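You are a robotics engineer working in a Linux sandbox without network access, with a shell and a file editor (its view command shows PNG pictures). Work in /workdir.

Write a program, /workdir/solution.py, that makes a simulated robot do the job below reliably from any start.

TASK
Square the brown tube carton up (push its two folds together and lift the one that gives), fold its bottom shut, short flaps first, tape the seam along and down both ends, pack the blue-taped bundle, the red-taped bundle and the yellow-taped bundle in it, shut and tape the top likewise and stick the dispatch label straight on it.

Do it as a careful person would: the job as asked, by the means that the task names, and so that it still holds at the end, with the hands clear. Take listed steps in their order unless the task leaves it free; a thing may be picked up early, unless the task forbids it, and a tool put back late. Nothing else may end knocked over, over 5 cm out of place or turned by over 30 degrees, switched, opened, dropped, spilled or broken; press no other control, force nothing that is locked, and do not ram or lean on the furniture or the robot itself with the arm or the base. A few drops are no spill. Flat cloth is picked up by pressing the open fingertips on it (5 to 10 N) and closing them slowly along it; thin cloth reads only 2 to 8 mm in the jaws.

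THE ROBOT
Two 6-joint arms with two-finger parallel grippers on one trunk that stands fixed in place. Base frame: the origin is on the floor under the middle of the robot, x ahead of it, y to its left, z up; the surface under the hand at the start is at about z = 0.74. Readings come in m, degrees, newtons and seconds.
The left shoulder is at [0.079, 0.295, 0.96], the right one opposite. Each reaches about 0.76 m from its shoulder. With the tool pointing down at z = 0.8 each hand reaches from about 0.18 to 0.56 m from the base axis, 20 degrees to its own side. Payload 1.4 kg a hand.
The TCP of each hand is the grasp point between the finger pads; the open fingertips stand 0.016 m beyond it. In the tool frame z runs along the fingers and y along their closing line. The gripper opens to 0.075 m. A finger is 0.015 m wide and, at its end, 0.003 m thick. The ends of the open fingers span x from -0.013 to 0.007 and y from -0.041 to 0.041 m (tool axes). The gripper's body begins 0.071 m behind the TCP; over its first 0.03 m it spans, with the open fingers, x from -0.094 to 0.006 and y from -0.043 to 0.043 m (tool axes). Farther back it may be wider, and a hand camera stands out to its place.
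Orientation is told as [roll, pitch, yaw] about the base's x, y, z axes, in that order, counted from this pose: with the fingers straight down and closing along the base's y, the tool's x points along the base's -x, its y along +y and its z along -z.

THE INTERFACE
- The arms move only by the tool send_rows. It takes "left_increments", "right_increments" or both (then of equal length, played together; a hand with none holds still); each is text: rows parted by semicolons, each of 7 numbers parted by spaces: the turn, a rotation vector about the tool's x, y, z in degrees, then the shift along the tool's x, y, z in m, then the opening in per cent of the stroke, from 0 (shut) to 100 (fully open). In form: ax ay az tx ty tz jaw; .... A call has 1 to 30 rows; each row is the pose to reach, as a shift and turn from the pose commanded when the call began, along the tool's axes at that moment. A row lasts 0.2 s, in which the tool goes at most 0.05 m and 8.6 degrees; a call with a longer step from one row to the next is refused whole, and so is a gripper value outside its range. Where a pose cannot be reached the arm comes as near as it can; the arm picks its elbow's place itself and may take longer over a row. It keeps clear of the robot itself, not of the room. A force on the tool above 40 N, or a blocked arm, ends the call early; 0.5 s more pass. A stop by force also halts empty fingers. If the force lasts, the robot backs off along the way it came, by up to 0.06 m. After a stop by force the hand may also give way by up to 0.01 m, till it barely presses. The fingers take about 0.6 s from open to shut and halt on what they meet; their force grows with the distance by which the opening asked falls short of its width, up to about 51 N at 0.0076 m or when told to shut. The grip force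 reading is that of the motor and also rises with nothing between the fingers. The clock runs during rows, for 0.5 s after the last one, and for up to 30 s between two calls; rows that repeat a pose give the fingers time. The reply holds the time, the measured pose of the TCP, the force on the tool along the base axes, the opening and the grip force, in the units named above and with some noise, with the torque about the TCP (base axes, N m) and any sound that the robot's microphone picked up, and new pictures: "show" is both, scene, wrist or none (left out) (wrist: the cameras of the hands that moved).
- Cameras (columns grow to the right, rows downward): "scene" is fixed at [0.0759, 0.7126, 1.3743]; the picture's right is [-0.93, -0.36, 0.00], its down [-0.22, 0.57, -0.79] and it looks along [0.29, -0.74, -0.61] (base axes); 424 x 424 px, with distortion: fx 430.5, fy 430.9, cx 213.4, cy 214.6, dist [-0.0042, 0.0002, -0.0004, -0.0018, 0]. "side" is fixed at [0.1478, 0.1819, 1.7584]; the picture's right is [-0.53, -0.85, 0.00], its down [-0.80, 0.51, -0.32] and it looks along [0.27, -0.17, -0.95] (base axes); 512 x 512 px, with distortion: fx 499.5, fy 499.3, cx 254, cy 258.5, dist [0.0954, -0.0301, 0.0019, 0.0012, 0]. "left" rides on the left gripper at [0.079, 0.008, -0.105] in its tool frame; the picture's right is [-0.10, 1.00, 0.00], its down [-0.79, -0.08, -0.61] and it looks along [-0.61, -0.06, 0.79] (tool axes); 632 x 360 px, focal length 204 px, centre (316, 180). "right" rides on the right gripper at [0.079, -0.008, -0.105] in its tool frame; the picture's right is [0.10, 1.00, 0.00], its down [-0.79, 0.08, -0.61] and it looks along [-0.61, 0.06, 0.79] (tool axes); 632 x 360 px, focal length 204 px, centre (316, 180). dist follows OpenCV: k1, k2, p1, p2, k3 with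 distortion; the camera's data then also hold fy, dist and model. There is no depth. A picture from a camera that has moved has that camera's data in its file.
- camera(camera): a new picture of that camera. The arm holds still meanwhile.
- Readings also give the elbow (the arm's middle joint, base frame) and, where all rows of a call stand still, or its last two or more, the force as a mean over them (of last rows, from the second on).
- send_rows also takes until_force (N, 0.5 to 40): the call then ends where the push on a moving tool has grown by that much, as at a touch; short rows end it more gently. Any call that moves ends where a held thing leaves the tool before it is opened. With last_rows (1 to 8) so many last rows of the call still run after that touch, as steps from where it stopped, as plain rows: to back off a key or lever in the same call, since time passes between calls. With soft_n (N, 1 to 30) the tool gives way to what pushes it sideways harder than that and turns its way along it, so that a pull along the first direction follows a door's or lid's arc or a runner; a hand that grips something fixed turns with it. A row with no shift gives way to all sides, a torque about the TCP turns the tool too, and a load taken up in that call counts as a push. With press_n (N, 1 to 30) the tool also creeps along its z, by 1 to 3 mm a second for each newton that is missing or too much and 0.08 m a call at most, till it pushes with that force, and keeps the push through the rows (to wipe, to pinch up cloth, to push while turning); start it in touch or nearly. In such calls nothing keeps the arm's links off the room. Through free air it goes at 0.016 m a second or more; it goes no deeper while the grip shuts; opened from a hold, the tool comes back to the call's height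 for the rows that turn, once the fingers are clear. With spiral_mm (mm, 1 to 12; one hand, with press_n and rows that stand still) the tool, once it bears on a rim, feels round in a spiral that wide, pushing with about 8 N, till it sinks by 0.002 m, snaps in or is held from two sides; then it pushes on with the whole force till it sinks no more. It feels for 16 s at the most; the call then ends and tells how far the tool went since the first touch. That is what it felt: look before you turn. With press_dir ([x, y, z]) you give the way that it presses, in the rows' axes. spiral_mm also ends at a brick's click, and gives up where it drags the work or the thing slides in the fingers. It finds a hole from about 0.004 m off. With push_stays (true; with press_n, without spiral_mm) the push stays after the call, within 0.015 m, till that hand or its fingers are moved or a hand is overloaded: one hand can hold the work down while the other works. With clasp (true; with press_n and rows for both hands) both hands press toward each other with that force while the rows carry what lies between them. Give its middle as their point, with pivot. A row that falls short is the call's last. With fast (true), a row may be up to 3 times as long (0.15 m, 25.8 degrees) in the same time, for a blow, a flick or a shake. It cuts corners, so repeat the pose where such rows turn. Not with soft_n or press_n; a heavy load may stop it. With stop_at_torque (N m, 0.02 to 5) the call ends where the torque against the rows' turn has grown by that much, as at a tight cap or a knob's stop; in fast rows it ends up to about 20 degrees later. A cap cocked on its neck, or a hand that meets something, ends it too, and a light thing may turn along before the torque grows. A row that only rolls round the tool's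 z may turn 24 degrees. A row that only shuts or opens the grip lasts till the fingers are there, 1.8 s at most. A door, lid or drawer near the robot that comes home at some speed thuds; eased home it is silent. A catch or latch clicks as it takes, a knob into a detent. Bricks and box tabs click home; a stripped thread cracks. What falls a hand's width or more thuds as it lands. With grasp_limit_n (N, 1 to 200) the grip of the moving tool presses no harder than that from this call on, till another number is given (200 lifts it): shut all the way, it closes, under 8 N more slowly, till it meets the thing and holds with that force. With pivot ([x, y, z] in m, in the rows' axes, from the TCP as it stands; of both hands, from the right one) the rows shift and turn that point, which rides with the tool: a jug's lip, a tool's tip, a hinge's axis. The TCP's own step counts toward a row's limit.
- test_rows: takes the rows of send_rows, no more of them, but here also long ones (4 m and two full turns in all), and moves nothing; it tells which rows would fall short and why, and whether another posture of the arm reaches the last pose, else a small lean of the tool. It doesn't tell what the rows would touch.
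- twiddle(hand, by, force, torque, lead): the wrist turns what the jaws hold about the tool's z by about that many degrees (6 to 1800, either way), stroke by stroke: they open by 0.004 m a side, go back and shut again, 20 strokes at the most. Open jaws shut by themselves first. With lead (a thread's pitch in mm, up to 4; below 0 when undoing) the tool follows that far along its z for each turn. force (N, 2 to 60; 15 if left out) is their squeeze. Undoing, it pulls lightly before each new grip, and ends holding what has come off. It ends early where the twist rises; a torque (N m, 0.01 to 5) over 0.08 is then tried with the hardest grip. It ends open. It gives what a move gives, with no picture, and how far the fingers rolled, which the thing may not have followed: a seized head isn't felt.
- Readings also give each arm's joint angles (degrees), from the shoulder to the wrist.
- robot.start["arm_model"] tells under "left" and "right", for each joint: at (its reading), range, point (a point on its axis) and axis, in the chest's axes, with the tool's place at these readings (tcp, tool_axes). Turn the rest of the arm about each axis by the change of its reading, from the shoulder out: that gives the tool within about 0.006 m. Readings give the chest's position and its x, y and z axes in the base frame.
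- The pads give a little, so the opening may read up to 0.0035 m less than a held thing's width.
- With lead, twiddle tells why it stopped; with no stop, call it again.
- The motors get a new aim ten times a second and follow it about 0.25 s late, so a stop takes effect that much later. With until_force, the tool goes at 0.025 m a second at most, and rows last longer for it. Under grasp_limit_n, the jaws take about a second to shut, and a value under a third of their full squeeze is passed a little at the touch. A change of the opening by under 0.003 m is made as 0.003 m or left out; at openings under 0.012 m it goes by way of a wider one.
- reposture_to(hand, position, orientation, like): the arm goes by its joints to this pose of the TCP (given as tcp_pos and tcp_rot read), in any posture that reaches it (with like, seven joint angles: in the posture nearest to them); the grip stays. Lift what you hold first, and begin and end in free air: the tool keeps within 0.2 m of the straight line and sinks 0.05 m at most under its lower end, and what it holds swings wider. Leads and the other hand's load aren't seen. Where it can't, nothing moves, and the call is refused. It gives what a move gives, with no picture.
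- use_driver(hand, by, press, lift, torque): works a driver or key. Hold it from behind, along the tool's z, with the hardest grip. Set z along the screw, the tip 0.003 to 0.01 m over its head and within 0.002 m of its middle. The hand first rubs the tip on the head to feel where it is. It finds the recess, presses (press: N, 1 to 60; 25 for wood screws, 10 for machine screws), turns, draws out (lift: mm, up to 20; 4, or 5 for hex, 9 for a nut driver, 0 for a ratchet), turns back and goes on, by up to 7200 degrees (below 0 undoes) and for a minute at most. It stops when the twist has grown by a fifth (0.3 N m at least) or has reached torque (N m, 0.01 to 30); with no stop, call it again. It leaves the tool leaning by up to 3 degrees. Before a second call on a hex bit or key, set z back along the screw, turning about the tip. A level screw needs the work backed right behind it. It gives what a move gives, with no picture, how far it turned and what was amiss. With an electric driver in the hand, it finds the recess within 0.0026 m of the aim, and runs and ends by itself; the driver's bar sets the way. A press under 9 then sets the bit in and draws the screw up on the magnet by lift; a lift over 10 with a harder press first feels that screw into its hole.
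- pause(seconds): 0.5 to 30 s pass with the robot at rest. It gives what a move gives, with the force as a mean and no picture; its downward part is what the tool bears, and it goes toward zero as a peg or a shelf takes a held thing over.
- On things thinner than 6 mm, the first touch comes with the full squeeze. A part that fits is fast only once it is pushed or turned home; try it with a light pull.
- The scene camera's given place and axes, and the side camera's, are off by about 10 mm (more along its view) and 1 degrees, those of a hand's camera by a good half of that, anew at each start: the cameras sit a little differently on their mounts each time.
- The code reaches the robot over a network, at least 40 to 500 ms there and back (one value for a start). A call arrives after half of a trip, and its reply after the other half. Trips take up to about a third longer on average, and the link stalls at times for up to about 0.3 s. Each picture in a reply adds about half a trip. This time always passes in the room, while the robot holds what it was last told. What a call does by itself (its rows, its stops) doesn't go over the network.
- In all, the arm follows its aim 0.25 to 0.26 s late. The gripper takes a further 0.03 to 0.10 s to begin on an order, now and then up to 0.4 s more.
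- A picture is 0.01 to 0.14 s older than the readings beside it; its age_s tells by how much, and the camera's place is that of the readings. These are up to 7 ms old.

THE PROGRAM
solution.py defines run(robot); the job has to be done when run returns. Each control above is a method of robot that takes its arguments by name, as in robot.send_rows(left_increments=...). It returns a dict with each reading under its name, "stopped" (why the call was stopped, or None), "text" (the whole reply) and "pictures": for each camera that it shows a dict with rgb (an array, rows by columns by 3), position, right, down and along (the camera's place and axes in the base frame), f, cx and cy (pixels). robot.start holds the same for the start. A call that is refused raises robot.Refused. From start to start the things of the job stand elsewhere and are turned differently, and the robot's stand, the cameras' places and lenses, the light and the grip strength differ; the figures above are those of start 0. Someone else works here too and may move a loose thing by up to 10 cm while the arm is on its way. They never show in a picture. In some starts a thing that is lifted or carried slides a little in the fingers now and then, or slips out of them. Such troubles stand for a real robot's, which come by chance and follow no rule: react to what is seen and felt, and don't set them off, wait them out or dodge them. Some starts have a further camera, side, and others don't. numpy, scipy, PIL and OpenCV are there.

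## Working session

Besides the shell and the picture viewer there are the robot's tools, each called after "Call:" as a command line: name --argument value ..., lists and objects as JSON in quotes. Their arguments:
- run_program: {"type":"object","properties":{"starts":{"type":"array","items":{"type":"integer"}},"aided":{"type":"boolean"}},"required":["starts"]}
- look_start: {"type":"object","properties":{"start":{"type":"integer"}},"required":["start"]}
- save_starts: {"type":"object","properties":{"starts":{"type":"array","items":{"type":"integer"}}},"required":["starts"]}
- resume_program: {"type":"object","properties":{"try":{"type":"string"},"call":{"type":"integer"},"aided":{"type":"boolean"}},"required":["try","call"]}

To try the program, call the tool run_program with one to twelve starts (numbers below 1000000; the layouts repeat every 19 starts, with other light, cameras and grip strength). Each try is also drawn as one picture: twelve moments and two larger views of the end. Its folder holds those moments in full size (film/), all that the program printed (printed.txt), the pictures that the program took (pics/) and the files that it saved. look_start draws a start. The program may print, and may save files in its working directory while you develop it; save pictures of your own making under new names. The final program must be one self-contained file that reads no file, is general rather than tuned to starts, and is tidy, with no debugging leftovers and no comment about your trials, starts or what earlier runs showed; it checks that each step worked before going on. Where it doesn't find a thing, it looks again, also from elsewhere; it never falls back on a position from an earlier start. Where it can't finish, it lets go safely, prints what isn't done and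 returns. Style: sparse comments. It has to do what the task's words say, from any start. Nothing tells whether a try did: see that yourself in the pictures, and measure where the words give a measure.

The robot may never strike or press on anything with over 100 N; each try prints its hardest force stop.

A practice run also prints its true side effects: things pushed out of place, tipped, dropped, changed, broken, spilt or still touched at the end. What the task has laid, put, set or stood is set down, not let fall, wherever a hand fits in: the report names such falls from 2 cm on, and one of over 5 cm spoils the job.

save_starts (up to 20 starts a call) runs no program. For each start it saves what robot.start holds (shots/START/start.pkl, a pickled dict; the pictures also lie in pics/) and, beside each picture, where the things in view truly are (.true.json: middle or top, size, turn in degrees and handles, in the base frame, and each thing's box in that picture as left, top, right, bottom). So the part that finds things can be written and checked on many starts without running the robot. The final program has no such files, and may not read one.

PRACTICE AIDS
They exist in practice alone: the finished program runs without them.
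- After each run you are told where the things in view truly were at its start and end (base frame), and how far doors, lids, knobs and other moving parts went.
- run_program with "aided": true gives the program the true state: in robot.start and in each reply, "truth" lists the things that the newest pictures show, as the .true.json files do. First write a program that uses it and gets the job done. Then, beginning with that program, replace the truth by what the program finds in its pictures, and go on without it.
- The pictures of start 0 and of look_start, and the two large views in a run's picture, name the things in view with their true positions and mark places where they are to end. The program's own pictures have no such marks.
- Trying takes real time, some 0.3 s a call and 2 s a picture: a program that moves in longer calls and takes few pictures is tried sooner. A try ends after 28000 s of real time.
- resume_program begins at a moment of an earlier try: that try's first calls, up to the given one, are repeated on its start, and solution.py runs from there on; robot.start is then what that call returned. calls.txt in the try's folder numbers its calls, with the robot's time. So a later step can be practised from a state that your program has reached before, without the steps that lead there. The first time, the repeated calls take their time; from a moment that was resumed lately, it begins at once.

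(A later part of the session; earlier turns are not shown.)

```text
truly, at the start (base frame, m): brown tube carton middle [0.321, -0.119, 0.742], turned -99.0 degrees; blue-taped bundle middle [0.36, 0.103, 0.758], turned -88.0 degrees; brown tube carton inside top [0.277, -0.112, 0.823], turned -99.0 degrees; red-taped bundle middle [0.38, 0.165, 0.758], turned -90.0 degrees; yellow-taped bundle middle [0.323, 0.317, 0.758], turned -22.0 degrees; dispatch label middle [0.517, -0.321, 0.815], turned -99.0 degrees; brown tube carton left wall middle [0.328, -0.08, 0.748], turned to 2.0 degrees (shut 90.0, open 0.0); brown tube carton front bottom flap middle [0.231, -0.105, 0.742], turned to 0.0 degrees (shut 90.0, open 0.0); brown tube carton left bottom flap middle [0.241, -0.066, 0.748], turned to 0.0 degrees (shut 90.0, open 0.0); brown tube carton front top flap middle [0.412, -0.134, 0.742], turned to 0.0 degrees (shut 90.0, open 0.0); brown tube carton left top flap middle [0.414, -0.094, 0.748], turned to 0.0 degrees (shut 90.0, open 0.0); brown tube carton back wall middle [0.296, -0.277, 0.751], turned to 178.0 degrees (shut 90.0, open 0.0); brown tube carton back bottom flap middle [0.206, -0.263, 0.751], turned to 0.0 degrees (shut 90.0, open 0.0); brown tube carton back top flap middle [0.386, -0.292, 0.751], turned to 0.0 degrees (shut 90.0, open 0.0); leaflet middle [0.61, -0.017, 0.873], turned -92.0 degrees; label feeder middle [0.542, -0.325, 0.777], turned -99.0 degrees
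truly, at the end (base frame, m): brown tube carton middle [0.281, 0.061, 0.792], turned 105.0 degrees; dispatch label middle [0.32, 0.074, 0.845], turned 16.0 degrees; blue tape gun middle [0.342, -0.498, 0.769], turned 6.0 degrees; brown tube carton right wall middle [0.329, 0.201, 0.792], turned to 89.8 degrees (shut 90.0, open 0.0); brown tube carton right top flap middle [0.339, 0.161, 0.839], turned to 89.9 degrees (shut 90.0, open 0.0); label feeder middle [0.542, -0.325, 0.777], turned -99.0 degrees; brown tube carton back top flap middle [0.4, 0.094, 0.843], turned to 90.0 degrees (shut 90.0, open 0.0); brown tube carton front top flap middle [0.321, 0.072, 0.843], turned to 90.2 degrees (shut 90.0, open 0.0); brown tube carton back wall middle [0.439, 0.104, 0.792], turned to 90.2 degrees (shut 90.0, open 0.0); ball bearing middle [-0.005, 0.55, 0.744], turned 180.0 degrees; brown tube carton left wall middle [0.392, -0.035, 0.792], turned to 89.8 degrees (shut 90.0, open 0.0); brown tube carton left top flap middle [0.381, 0.004, 0.839], turned to 89.9 degrees (shut 90.0, open 0.0)
truly, parts that move: brown tube carton left wall turns from 90 (shut) to 0 (open) degrees: 2 at the start, 2 to 121.4 on the way, 89.8 at the end; brown tube carton front bottom flap turns from 90 (shut) to 0 (open) degrees: 0 at the start, -0.8 to 90.3 on the way, 90 at the end; brown tube carton left bottom flap turns from 90 (shut) to 0 (open) degrees: 0 at the start, -1.8 to 132.1 on the way, 89.7 at the end; brown tube carton front top flap turns from 90 (shut) to 0 (open) degrees: 0 at the start, -7 to 90.3 on the way, 90.2 at the end; brown tube carton left top flap turns from 90 (shut) to 0 (open) degrees: 0 at the start, -2.2 to 105.5 on the way, 89.9 at the end; brown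 tube carton back wall turns from 90 (shut) to 0 (open) degrees: 178 at the start, 58.6 to 178 on the way, 90.2 at the end; brown tube carton back bottom flap turns from 90 (shut) to 0 (open) degrees: 0 at the start, -12.4 to 90.3 on the way, 90 at the end; brown tube carton back top flap turns from 90 (shut) to 0 (open) degrees: 0 at the start, -0.5 to 90.3 on the way, 90 at the end

start 166: the program ran to its end; ended at 1609 s after 784 calls; force stops 0; side effects: none; picture: runs/155_start166/film.png
truly, at the start (base frame, m): brown tube carton middle [0.292, -0.147, 0.742], turned -76.0 degrees; blue-taped bundle middle [0.398, 0.022, 0.758], turned -91.0 degrees; brown tube carton inside top [0.249, -0.158, 0.823], turned -76.0 degrees; red-taped bundle middle [0.347, 0.113, 0.758], turned -91.0 degrees; yellow-taped bundle middle [0.364, 0.231, 0.758], turned -56.0 degrees; dispatch label middle [0.584, -0.354, 0.815], turned -87.0 degrees; brown tube carton left wall middle [0.282, -0.108, 0.748], turned to 2.0 degrees (shut 90.0, open 0.0); brown tube carton left bottom flap middle [0.198, -0.13, 0.748], turned to 0.0 degrees (shut 90.0, open 0.0); brown tube carton front bottom flap middle [0.204, -0.169, 0.742], turned to 0.0 degrees (shut 90.0, open 0.0); brown tube carton left top flap middle [0.367, -0.087, 0.748], turned to 0.0 degrees (shut 90.0, open 0.0); brown tube carton front top flap middle [0.381, -0.125, 0.742], turned to 0.0 degrees (shut 90.0, open 0.0); brown tube carton back wall middle [0.331, -0.302, 0.751], turned to 178.0 degrees (shut 90.0, open 0.0); brown tube carton back bottom flap middle [0.242, -0.325, 0.751], turned to 0.0 degrees (shut 90.0, open 0.0); brown tube carton back top flap middle [0.42, -0.28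, 0.751], turned to 0.0 degrees (shut 90.0, open 0.0); leaflet middle [0.651, 0.032, 0.873], turned -90.0 degrees; label feeder middle [0.61, -0.352, 0.777], turned -87.0 degrees
truly, at the end (base frame, m): brown tube carton middle [0.311, -0.172, 0.792], turned 123.0 degrees; dispatch label middle [0.344, -0.157, 0.845], turned -148.0 degrees; blue tape gun middle [0.343, -0.545, 0.769], turned 6.0 degrees; brown tube carton front top flap middle [0.345, -0.15, 0.843], turned to 90.1 degrees (shut 90.0, open 0.0); brown tube carton left top flap middle [0.424, -0.195, 0.839], turned to 89.8 degrees (shut 90.0, open 0.0); brown tube carton left wall middle [0.446, -0.229, 0.792], turned to 89.9 degrees (shut 90.0, open 0.0); brown tube carton back top flap middle [0.414, -0.105, 0.843], turned to 90.1 degrees (shut 90.0, open 0.0); brown tube carton right top flap middle [0.335, -0.06, 0.839], turned to 89.8 degrees (shut 90.0, open 0.0); brown tube carton back wall middle [0.448, -0.083, 0.792], turned to 90.1 degrees (shut 90.0, open 0.0); label feeder middle [0.61, -0.352, 0.777], turned -87.0 degrees; brown tube carton right wall middle [0.312, -0.026, 0.792], turned to 89.9 degrees (shut 90.0, open 0.0)
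truly, parts that move: brown tube carton left wall turns from 90 (shut) to 0 (open) degrees: 2 at the start, 2 to 121.7 on the way, 89.9 at the end; brown tube carton left bottom flap turns from 90 (shut) to 0 (open) degrees: 0 at the start, 0 to 104 on the way, 89.7 at the end; brown tube carton front bottom flap turns from 90 (shut) to 0 (open) degrees: 0 at the start, -2.3 to 90.3 on the way, 90 at the end; brown tube carton left top flap turns from 90 (shut) to 0 (open) degrees: 0 at the start, -7 to 101.5 on the way, 89.8 at the end; brown tube carton front top flap turns from 90 (shut) to 0 (open) degrees: 0 at the start, -15.5 to 90.3 on the way, 90.1 at the end; brown tube carton back wall turns from 90 (shut) to 0 (open) degrees: 178 at the start, 58.3 to 178 on the way, 90.1 at the end; brown tube carton back bottom flap turns from 90 (shut) to 0 (open) degrees: 0 at the start, -12.8 to 90.3 on the way, 90 at the end; brown tube carton back top flap turns from 90 (shut) to 0 (open) degrees: 0 at the start, -13.7 to 90.3 on the way, 90.1 at the end

start 181: the program ran to its end; ended at 939 s after 504 calls; force stops 0; side effects: none; picture: runs/155_start181/film.png
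truly, at the start (base frame, m): brown tube carton middle [0.321, -0.119, 0.742], turned -99.0 degrees; blue-taped bundle middle [0.36, 0.103, 0.758], turned -88.0 degrees; brown tube carton inside top [0.277, -0.112, 0.823], turned -99.0 degrees; red-taped bundle middle [0.38, 0.165, 0.758], turned -90.0 degrees; yellow-taped bundle middle [0.323, 0.317, 0.758], turned -22.0 degrees; dispatch label middle [0.517, -0.321, 0.815], turned -99.0 degrees; brown tube carton left bottom flap middle [0.241, -0.066, 0.748], turned to 0.0 degrees (shut 90.0, open 0.0); brown tube carton front bottom flap middle [0.231, -0.105, 0.742], turned to 0.0 degrees (shut 90.0, open 0.0); brown tube carton left wall middle [0.328, -0.08, 0.748], turned to 2.0 degrees (shut 90.0, open 0.0); brown tube carton back bottom flap middle [0.206, -0.263, 0.751], turned to 0.0 degrees (shut 90.0, open 0.0); brown tube carton left top flap middle [0.414, -0.094, 0.748], turned to 0.0 degrees (shut 90.0, open 0.0); brown tube carton back wall middle [0.296, -0.277, 0.751], turned to 178.0 degrees (shut 90.0, open 0.0); brown tube carton front top flap middle [0.412, -0.134, 0.742], turned to 0.0 degrees (shut 90.0, open 0.0); leaflet middle [0.61, -0.017, 0.873], turned -92.0 degrees; brown tube carton right wall middle [0.29, -0.317, 0.745], turned to 2.0 degrees (shut 90.0, open 0.0); brown tube carton back top flap middle [0.386, -0.292, 0.751], turned to 0.0 degrees (shut 90.0, open 0.0)
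truly, at the end (base frame, m): brown tube carton middle [0.322, -0.215, 0.871], turned -14.0 degrees; blue-taped bundle middle [0.29, 0.568, 0.758], turned 20.0 degrees; brown tube carton inside top [0.342, -0.136, 0.916], turned -14.0 degrees; red-taped bundle middle [0.354, 0.627, 0.758], turned 20.0 degrees; yellow-taped bundle middle [0.424, 0.677, 0.758], turned -160.0 degrees; dispatch label middle [0.517, -0.321, 0.815], turned -99.0 degrees; brown tube carton back wall middle [0.362, -0.057, 0.871], turned to 90.0 degrees (shut 90.0, open 0.0); brown tube carton back bottom flap middle [0.352, -0.096, 0.922], turned to 90.2 degrees (shut 90.0, open 0.0); brown tube carton back top flap middle [0.362, -0.056, 0.78], turned to -1.0 degrees (shut 90.0, open 0.0); brown tube carton left bottom flap middle [0.264, -0.116, 0.918], turned to 89.9 degrees (shut 90.0, open 0.0); brown tube carton front bottom flap middle [0.332, -0.176, 0.922], turned to 90.2 degrees (shut 90.0, open 0.0); brown tube carton left wall middle [0.224, -0.106, 0.871], turned to 90.0 degrees (shut 90.0, open 0.0); brown tube carton left top flap middle [0.225, -0.106, 0.784], turned to 1.0 degrees (shut 90.0, open 0.0); leaflet middle [0.613, -0.017, 0.873], turned -91.0 degrees; brown tube carton front top flap middle [0.323, -0.214, 0.78], turned to 1.6 degrees (shut 90.0, open 0.0); blue tape gun middle [0.33, -0.491, 0.769], turned 29.0 degrees
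truly, parts that move: brown tube carton left bottom flap turns from 90 (shut) to 0 (open) degrees: 0 at the start, -0.1 to 106.7 on the way, 89.9 at the end; brown tube carton front bottom flap turns from 90 (shut) to 0 (open) degrees: 0 at the start, -1.7 to 90.3 on the way, 90.2 at the end; brown tube carton left wall turns from 90 (shut) to 0 (open) degrees: 2 at the start, 2 to 120.5 on the way, 90 at the end; brown tube carton back bottom flap turns from 90 (shut) to 0 (open) degrees: 0 at the start, -11.6 to 90.3 on the way, 90.2 at the end; brown tube carton left top flap turns from 90 (shut) to 0 (open) degrees: 0 at the start, 0 to 1.4 on the way, 1 at the end; brown tube carton back wall turns from 90 (shut) to 0 (open) degrees: 178 at the start, 59.5 to 178 on the way, 90 at the end; brown tube carton front top flap turns from 90 (shut) to 0 (open) degrees: 0 at the start, -0.6 to 5.6 on the way, 1.6 at the end; brown tube carton right wall turns from 90 (shut) to 0 (open) degrees: 2 at the start, 2 to 120.5 on the way, 90 at the end
TROUBLE job.stand_up(job.packing) the carton is not where it was
```

```bash
cd /workdir && ls && wc -l src/*.py
```

```text
__pycache__
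body_rows.pkl
col.py
cr.py
crop.py
cs.py
dev
dry.py
e1.py
e2.py
ed.py
ends.py
er.py
exp
ez.py
feas.py
fing.py
fitk.py
gfit.py
gfit2.py
go.py
ins.py
last.py
lay.py
lf.py
lf0.txt
lf1.txt
lg
lib.py
mk.sh
mont.py
old
ov.py
p.py
pc.py
pics
plan.py
py
q1.py
q2.py
q3.py
reg.py
rg
rs.py
runs
shots
sm.py
solution.py
src
start0
study.py
study2.py
sv.py
t.py
t0.py
t1.py
t2.py
t3.py
t4.py
t5.py
th.py
tk.py
tl
tl.py
tm.py
tp.py
tq.py
tr.npy
tr.py
ty.py
v
walls.py
   197 src/10_geometry.py
   182 src/20_arm.py
   194 src/30_motion.py
   227 src/40_sight.py
   145 src/50_things.py
   241 src/60_looking.py
   331 src/65_planning.py
   280 src/70_opening.py
   468 src/80_closing.py
   268 src/90_packing.py
    16 src/95_run.py
  2549 total
```

```bash
cd /workdir && cat src/65_planning.py
```

```text
# ---------------------------------------------------------------- planning

EITHER = (-1, 0, 1, 0)


def plan(**ranges):
    """Marks a method that works a motion out, and rates its ease, for values within these ranges."""
    def mark(method):
        method.ranges = ranges
        return method
    return mark


def sign(value):
    return np.where(value < 0, -1.0, 1.0)


class Planner(Eyes):
    tipping = False

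    def __init__(self, robot):
        super().__init__(robot)
        self.grips, self.homes, self.moves, self.confirmed, self.located = {}, {}, 0, None, None

    def best(self, method, *given, **ranges):
        return self.suited(method, *given, search(lambda c: [method(*given, c).ease], effort=2, **{**method.ranges, **ranges}))

    def suited(self, method, *given):
        motion = method(*given)
        motion.c, motion.ease = given[-1], np.min(motion.ease)
        return motion

    def best_spot(self, uses, **ranges):
        """The spot that suits all its uses, each a planning method with its arguments. Gives the spot and its ease.

        Each spot tries several variants of each use; those that did well at good spots are bred on."""
        rng, stock, variants = np.random.default_rng(3), {}, 8

        def rated(spots):
            for k, (method, *given) in enumerate(uses(spot(*np.repeat(spots, variants, 0).T))):
                low, wished, high, _, named = spans(method.ranges)
                size = (len(spots) * variants, len(low))
                parents = rng.choice(stock.get(k, [wished]), size[0]) + rng.normal(size=size) * (high - low) * rng.choice((0, 0.04, 0.12), size)
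                trials = np.where(rng.random(size) < (0.08 if stock else 0.7), rng.uniform(low, high, size), np.clip(parents, low, high))
                ease = method(*given, named(trials.T)).ease.reshape(-1, variants)
                yield np.column_stack([ease.max(1), trials.reshape(*ease.shape, -1)[np.arange(len(ease)), ease.argmax(1)]])

        def score(c):
            fittest = [np.vstack(parts) for parts in zip(*map(rated, np.array_split(vec(c.x, c.y, c.yaw), len(c.x) // 60)))]
            eases = [trials[:, 0] for trials in fittest]
            good = np.argsort(-np.minimum(eases, 15).sum(0))[:len(c.x) // 4]
            stock.update({k: trials[good, 1:] for k, trials in enumerate(fittest)})
            return eases

        c = search(score, effort=2, **ranges)
        return spot(c.x, c.y, c.yaw), c.ease

    def well_placed(self, uses, enough, moving, move, *given, **ranges):
        """Tells whether the carton's spot suits some uses; if there is a clearly better one, moves it there instead."""
        carton = self.carton
        ease = min(self.best(*use).ease for use in uses(carton))
        if ease < max(enough - 4 * self.moves, -6):
            goal, better = self.best_spot(lambda at: [*uses(carton.but(at=at)), (moving, carton, *given, at)], **ranges)
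            if better > ease + 4 and (np.array(carton.at.gap(goal)) > (0.012, 3)).any():
                self.moves += 1
                move(*given, goal)
                return False
        self.moves = 0
        return True

    def room(self, box, without=()):
        """The ease for a thing that fills this box."""
        points = box.points((7, 5, 3))
        gaps = [np.minimum(other.distance(points).min(-1), box.distance(other.points()).min(-1)) for other in self.obstacles("carton", *without)]
        return least(*[8 + 1000 * gap for gap in gaps])

    def support(self, box):
        """How far inside the edge of table and bench a box stands."""
        cells = np.round((box.points((5, 3, 1)) - PLAN[0, 0]) / CELL).astype(int)
        return least(1000 * self.footing[tuple(np.clip(cells[..., k], 0, PLAN.shape[k] - 1) for k in range(2))].min(-1))

    # ------------------------------------------------------------ keeping track of things

    def place(self, carton):
        self.carton = carton
        self.boxes["carton"] = carton.boxes()

    def fit(self, guess, views, doubt, reaches):
        def carton(v):
            return guess.but(at=spot(*v[:3]), corner=v[3], flaps=v[4:])

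        values = np.array([*guess.at.p[:2], guess.at.yaw, guess.corner, *guess.flaps])
        fit = adjust(lambda v: carton(v).shapes(), values, np.multiply((0.01, 0.01, 3, 3, 4, 4, 4, 4), doubt), views, reaches, finest=0.0016)
        fit.carton = carton(fit.values)
        return fit

    def inspect(self, hands, doubt=1, enough=0.6):
        """Corrects the carton's place and shape from where the cameras are now. Tells whether they show it about as expected."""
        fit = self.fit(self.carton, self.shoot(*hands, *self.fixed), doubt, (20, 10, 5, 3))
        if fit.share > enough:
            self.place(fit.carton)
        return fit.share > enough

    def review(self, hands, *others):
        """Sees what has become of the carton: what was expected, or else one of the others."""
        if not self.inspect(hands, 2):
            self.locate(self.carton, *others)

    def locate(self, *guesses):
        """Looks for the carton with the hands clear, wherever near its guessed places it may be."""
        guesses = guesses or [self.carton]
        for attempt in range(3):
            views = []
            for hand in HANDS:
                target = guesses[0].frame @ vec(0, 0, -DEPTH / 2)
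                if self.peer(hand, target, slope=(20, 55 - 12 * attempt, 80), distance=(0.25, 0.36, 0.6), avoid=self.wary(0.06)):
                    views += self.shoot(hand)
            views += self.shoot(*self.fixed)
            fits = [self.fit(guess, views, 3, (24, 12, 6, 3)) for guess in guesses]
            if max(fit.share for fit in fits) < 0.75:
                shifts = np.arange(-0.15, 0.16, 0.03)
                trials = [guess.but(at=guess.at.moved(x, y).turned(rz(turn)))
                          for guess in guesses for x in shifts for y in shifts for turn in (-40, -20, 0, 20, 40)]
                trials.sort(key=lambda trial: -overlap(views, *trial.shapes()[0]))
                fits += [self.fit(trial, views, 4, (30, 20, 12, 6, 3)) for trial in trials[:5]]
            fit = max(fits, key=lambda fit: fit.share * fit.matched)
            if fit.share > 0.65 - 0.04 * attempt:
                self.located = fit.carton
                return self.place(fit.carton)
        raise Trouble("the carton cannot be made out")

    def wary(self, margin):
        points = np.vstack([box.points() for box in self.boxes["carton"]])
        return [Box(Pose(), points.min(0) - margin, points.max(0) + margin)]

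    def check(self, thing, *hands):
        """Corrects a thing's place from where the cameras are now; if it has gone, finds it anew and says so."""
        at, views = self.at[thing.name], self.shoot(*hands, *self.fixed, screens=self.boxes["carton"])
        fit = adjust(lambda v: thing.shapes(spot(*v)), (*at.p[:2], at.yaw), (0.008, 0.008, 3), views, (14, 7, 4, 3))
        if fit.share > thing.share and fit.matched > 15:
            self.note(thing, fit.values)
            return at.gap(self.at[thing.name])[0] < 0.015
        if at is self.confirmed:
            return True
        self.look_for(thing)
        self.confirmed = self.at[thing.name] if at.gap(self.at[thing.name])[0] < 0.01 else None
        return False

    def look_for(self, thing):
        near, views, screens = self.at[thing.name].p, [], self.boxes["carton"]
        for hand in sorted(HANDS, key=lambda hand: norm(ROOT[hand] - near)) * 2:
            self.reach(OTHER[hand], REST[OTHER[hand]])
            if self.peer(hand, near, slope=(35, 50 if views else 70, 89), distance=(0.22, 0.33, 0.6), avoid=[LOW_DOWN]):
                more = self.shoot(hand, *self.fixed, screens=screens)
                views += more
                for some in (more, more[:1], views):
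                    place = self.spy(thing, some, near)
                    if place is not None:
                        return self.note(thing, place)
        for more in self.sweep(screens):
            views += more
            place = self.spy(thing, views)
            if place is not None:
                return self.note(thing, place)
        raise Trouble("the %s is nowhere to be seen" % thing.name)

    # ------------------------------------------------------------ getting there and away

    def rest(self, *hands):
        for hand in hands or HANDS:
            if self.aimed(hand).gap(REST[hand])[0] > 0.01:
                self.go(hand, REST[hand])

    def stand_by(self, motion):
        """Takes the hands to where a motion begins, and a hand that it does not use out of the way."""
        if motion.ease < -7:
            raise Trouble("there is no room for the arms")
        for hand in set(HANDS) - set(motion.ready):
            self.rest(hand)
        for hand, (pose, jaw) in motion.ready.items():
            jaw = self.jaw[hand] if self.load[hand][0] else jaw
            self.grip(hand, jaw)
            if not jaw and not self.load[hand][0] and self.width(hand) > 0.0015:
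                raise Trouble("the fingers have caught on something")
            if self.stance(hand, pose, jaw, self.held[hand]).apart(self.stance(OTHER[hand])) < min(motion.ease, 30) - 2:
                self.rest(OTHER[hand])
            self.go(hand, pose)

    def prepare(self, method, *given, **ranges):
        """Plans a motion at the carton, goes to its beginning, and suits it to what is seen from there."""
        motion = self.best(method, self.carton, *given, **ranges)
        self.stand_by(motion)
        expected = self.carton
        if not self.inspect(motion.ready, 1, 0.35 if expected is self.located else 0.5) or expected.at.gap(self.carton.at)[0] > 0.02:
            raise Trouble("the carton is not where it was")
        return self.suited(method, self.carton, *given, motion.c)

    def withdraw(self):
        """Lets go of the carton and draws the hands back from whatever they touch."""
        for hand in HANDS:
            self.settle(hand)
            if min(self.stance(hand).gap(box) for box in [TABLE_TOP, *self.obstacles("trunk")]) > 20:
                continue
            if 0.001 < self.width(hand) < 0.008:
                self.grip(hand, 40)
            tool, other = self.tool(hand), self.stance(OTHER[hand])
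            away = lambda c: tool.along(z=-c.back).moved(z=c.up)

            def score(c):
                arm = self.stance(hand, away(c), self.jaw[hand], self.held[hand])
                return [self.ease(arm, beside=other, avoid=[TABLE_TOP, *self.boxes.get("carton", ())])]

            try:
                self.move(0.06, **{hand: away(search(score, back=(0, 0.05, 0.09), up=(0, 0.02, 0.12)))})
            except Trouble:
                pass

    # ------------------------------------------------------------ carrying things

    def holds(self, thing):
        return self.width(thing.hand) > thing.widths[0]

    def grasp(self, thing, method, *given, **ranges):
        """Closes the fingers on a thing on the table."""
        hand = thing.hand
        for _ in range(5):
            motion = self.best(method, self.at[thing.name], *given, **ranges)
            self.stand_by(motion)
            if not self.check(thing, hand):
                continue
            self.homes.setdefault(thing.name, self.at[thing.name])
            pose = self.at[thing.name] @ motion.grip
            self.move(0.08, **{hand: [pose.moved(z=0.04), pose.moved(z=0.01)]})
            self.exact(0.002, **{hand: pose})
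            if self.tool(hand).gap(pose)[0] < thing.leeway:
                self.grip(hand, 0, thing.squeeze)
            if self.holds(thing) and self.width(hand) < thing.widths[1]:
                self.grips[thing.name] = motion.grip
                self.hold(hand, motion.grip, thing.balls, thing.weight)
                del self.boxes[thing.name]
                return motion
            self.grip(hand, thing.jaw)
            self.move(0.1, **{hand: pose.moved(z=0.06)})
            self.look_for(thing)
        raise Trouble("the %s cannot be taken hold of" % thing.name)

    def lift(self, thing, method, *given, **ranges):
        grip = self.grasp(thing, method, *given, **ranges).grip
        self.move(0.06, **{thing.hand: (self.at[thing.name] @ grip).moved(z=0.025)})
        self.check_grip(thing)

    def views_of_load(self, hand, *cameras):
        balls, self.held[hand] = self.held[hand], NOTHING
        views = self.shoot(*cameras)
        self.held[hand] = balls
        return views

    def check_grip(self, thing):
        """Sees how a carried thing has slid between the pads. A little is allowed for; after more it has to be taken anew."""
        views, tool, meant = self.views_of_load(thing.hand, thing.hand), self.tool(thing.hand), self.grips[thing.name]
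        if not self.holds(thing):
            raise Trouble("the %s has slipped out" % thing.name)
        fits = [adjust(lambda v: thing.shapes(tool @ nudge(v) @ meant.inv()), (0, 0, down, 0, tilt, 0), (0.006, 0.002, 0.005, 1.5, 4, 1), views, (24, 12, 6, 3))
                for down, tilt in ((0, 0), (0.012, 0), (0.026, 0), (0, -12), (0, 12))]
        fit = max(fits, key=lambda fit: fit.share * (1.25 if fit is fits[0] else 1))
        if fit.share > 0.4 and fit.matched > 15:
            self.grips[thing.name] = meant @ nudge(fit.values * (1, 0, 1, 0, 1, 0)).inv()
            self.hold(thing.hand, self.grips[thing.name], thing.balls, thing.weight)
            if norm(fit.values[:3]) > 0.012 or abs(fit.values[4]) > 7:
                raise Trouble("the %s has slid in the fingers" % thing.name)
        return fit

    def set_down(self, thing, pose, jaw):
        """Lowers a thing from just above its place, and lets go."""
        self.move(0.05, **{thing.hand: pose.moved(z=0.006)})
        self.hold(thing.hand)
        self.move(0.05, **{thing.hand: pose})
        self.grip(thing.hand, jaw)
        del self.grips[thing.name]

    def lay(self, thing, goal):
        pose = goal @ self.grips[thing.name]
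        if self.aimed(thing.hand).gap(pose)[0] > 0.035:
            self.go(thing.hand, pose.moved(z=0.03))
        self.set_down(thing, pose, thing.jaw)
        self.note(thing, (*goal.p[:2], goal.yaw))
        self.move(0.1, **{thing.hand: pose.moved(z=0.06)})
        self.check(thing, thing.hand)

    def free_hands(self):
        """Lays a carried thing back where it was, or finds it where it has fallen."""
        lost = {}
        for thing in (GUN, *BUNDLES):
            if thing.name in self.grips and not self.holds(thing):
                lost[thing.name] = self.tool(thing.hand) @ self.grips.pop(thing.name).inv()
                self.note(thing, (*lost[thing.name].p[:2], lost[thing.name].yaw))
                self.hold(thing.hand)
        self.withdraw()
        for thing in (GUN, *BUNDLES):
            if thing.name in self.grips:
                self.lay(thing, self.at[thing.name])
            elif thing.name in lost:
                self.look_for(thing)

    def guesses(self, carton=None):
        """The shapes that the carton may have come to."""
        carton = carton or self.carton
        if isinstance(carton, Lying):
            return [carton] + [carton.but(corner=corner) for corner in (88, 45, 20, 4) if not carton.sealed]
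        if self.tipping:
            return [carton, carton.tipped(1), carton.tipped(3)]
        return [carton] + [carton.but(flaps=flaps) for flaps in FLAP_STAGES]

    def persist(self, done, advance, patience=6):
        """Takes step after step, looking afresh after any trouble, until the result is there."""
        troubles, self.boxes["trunk"] = [], GUARDED
        while len(troubles) < patience:
            try:
                if troubles:
                    self.free_hands()
                    self.locate(*self.guesses())
                for _ in range(14):
                    if done():
                        return
                    advance()
                raise Trouble("the steps lead nowhere")
            except (Trouble, self.robot.Refused) as trouble:
                troubles.append(trouble)
        raise Trouble(troubles[-1])
```

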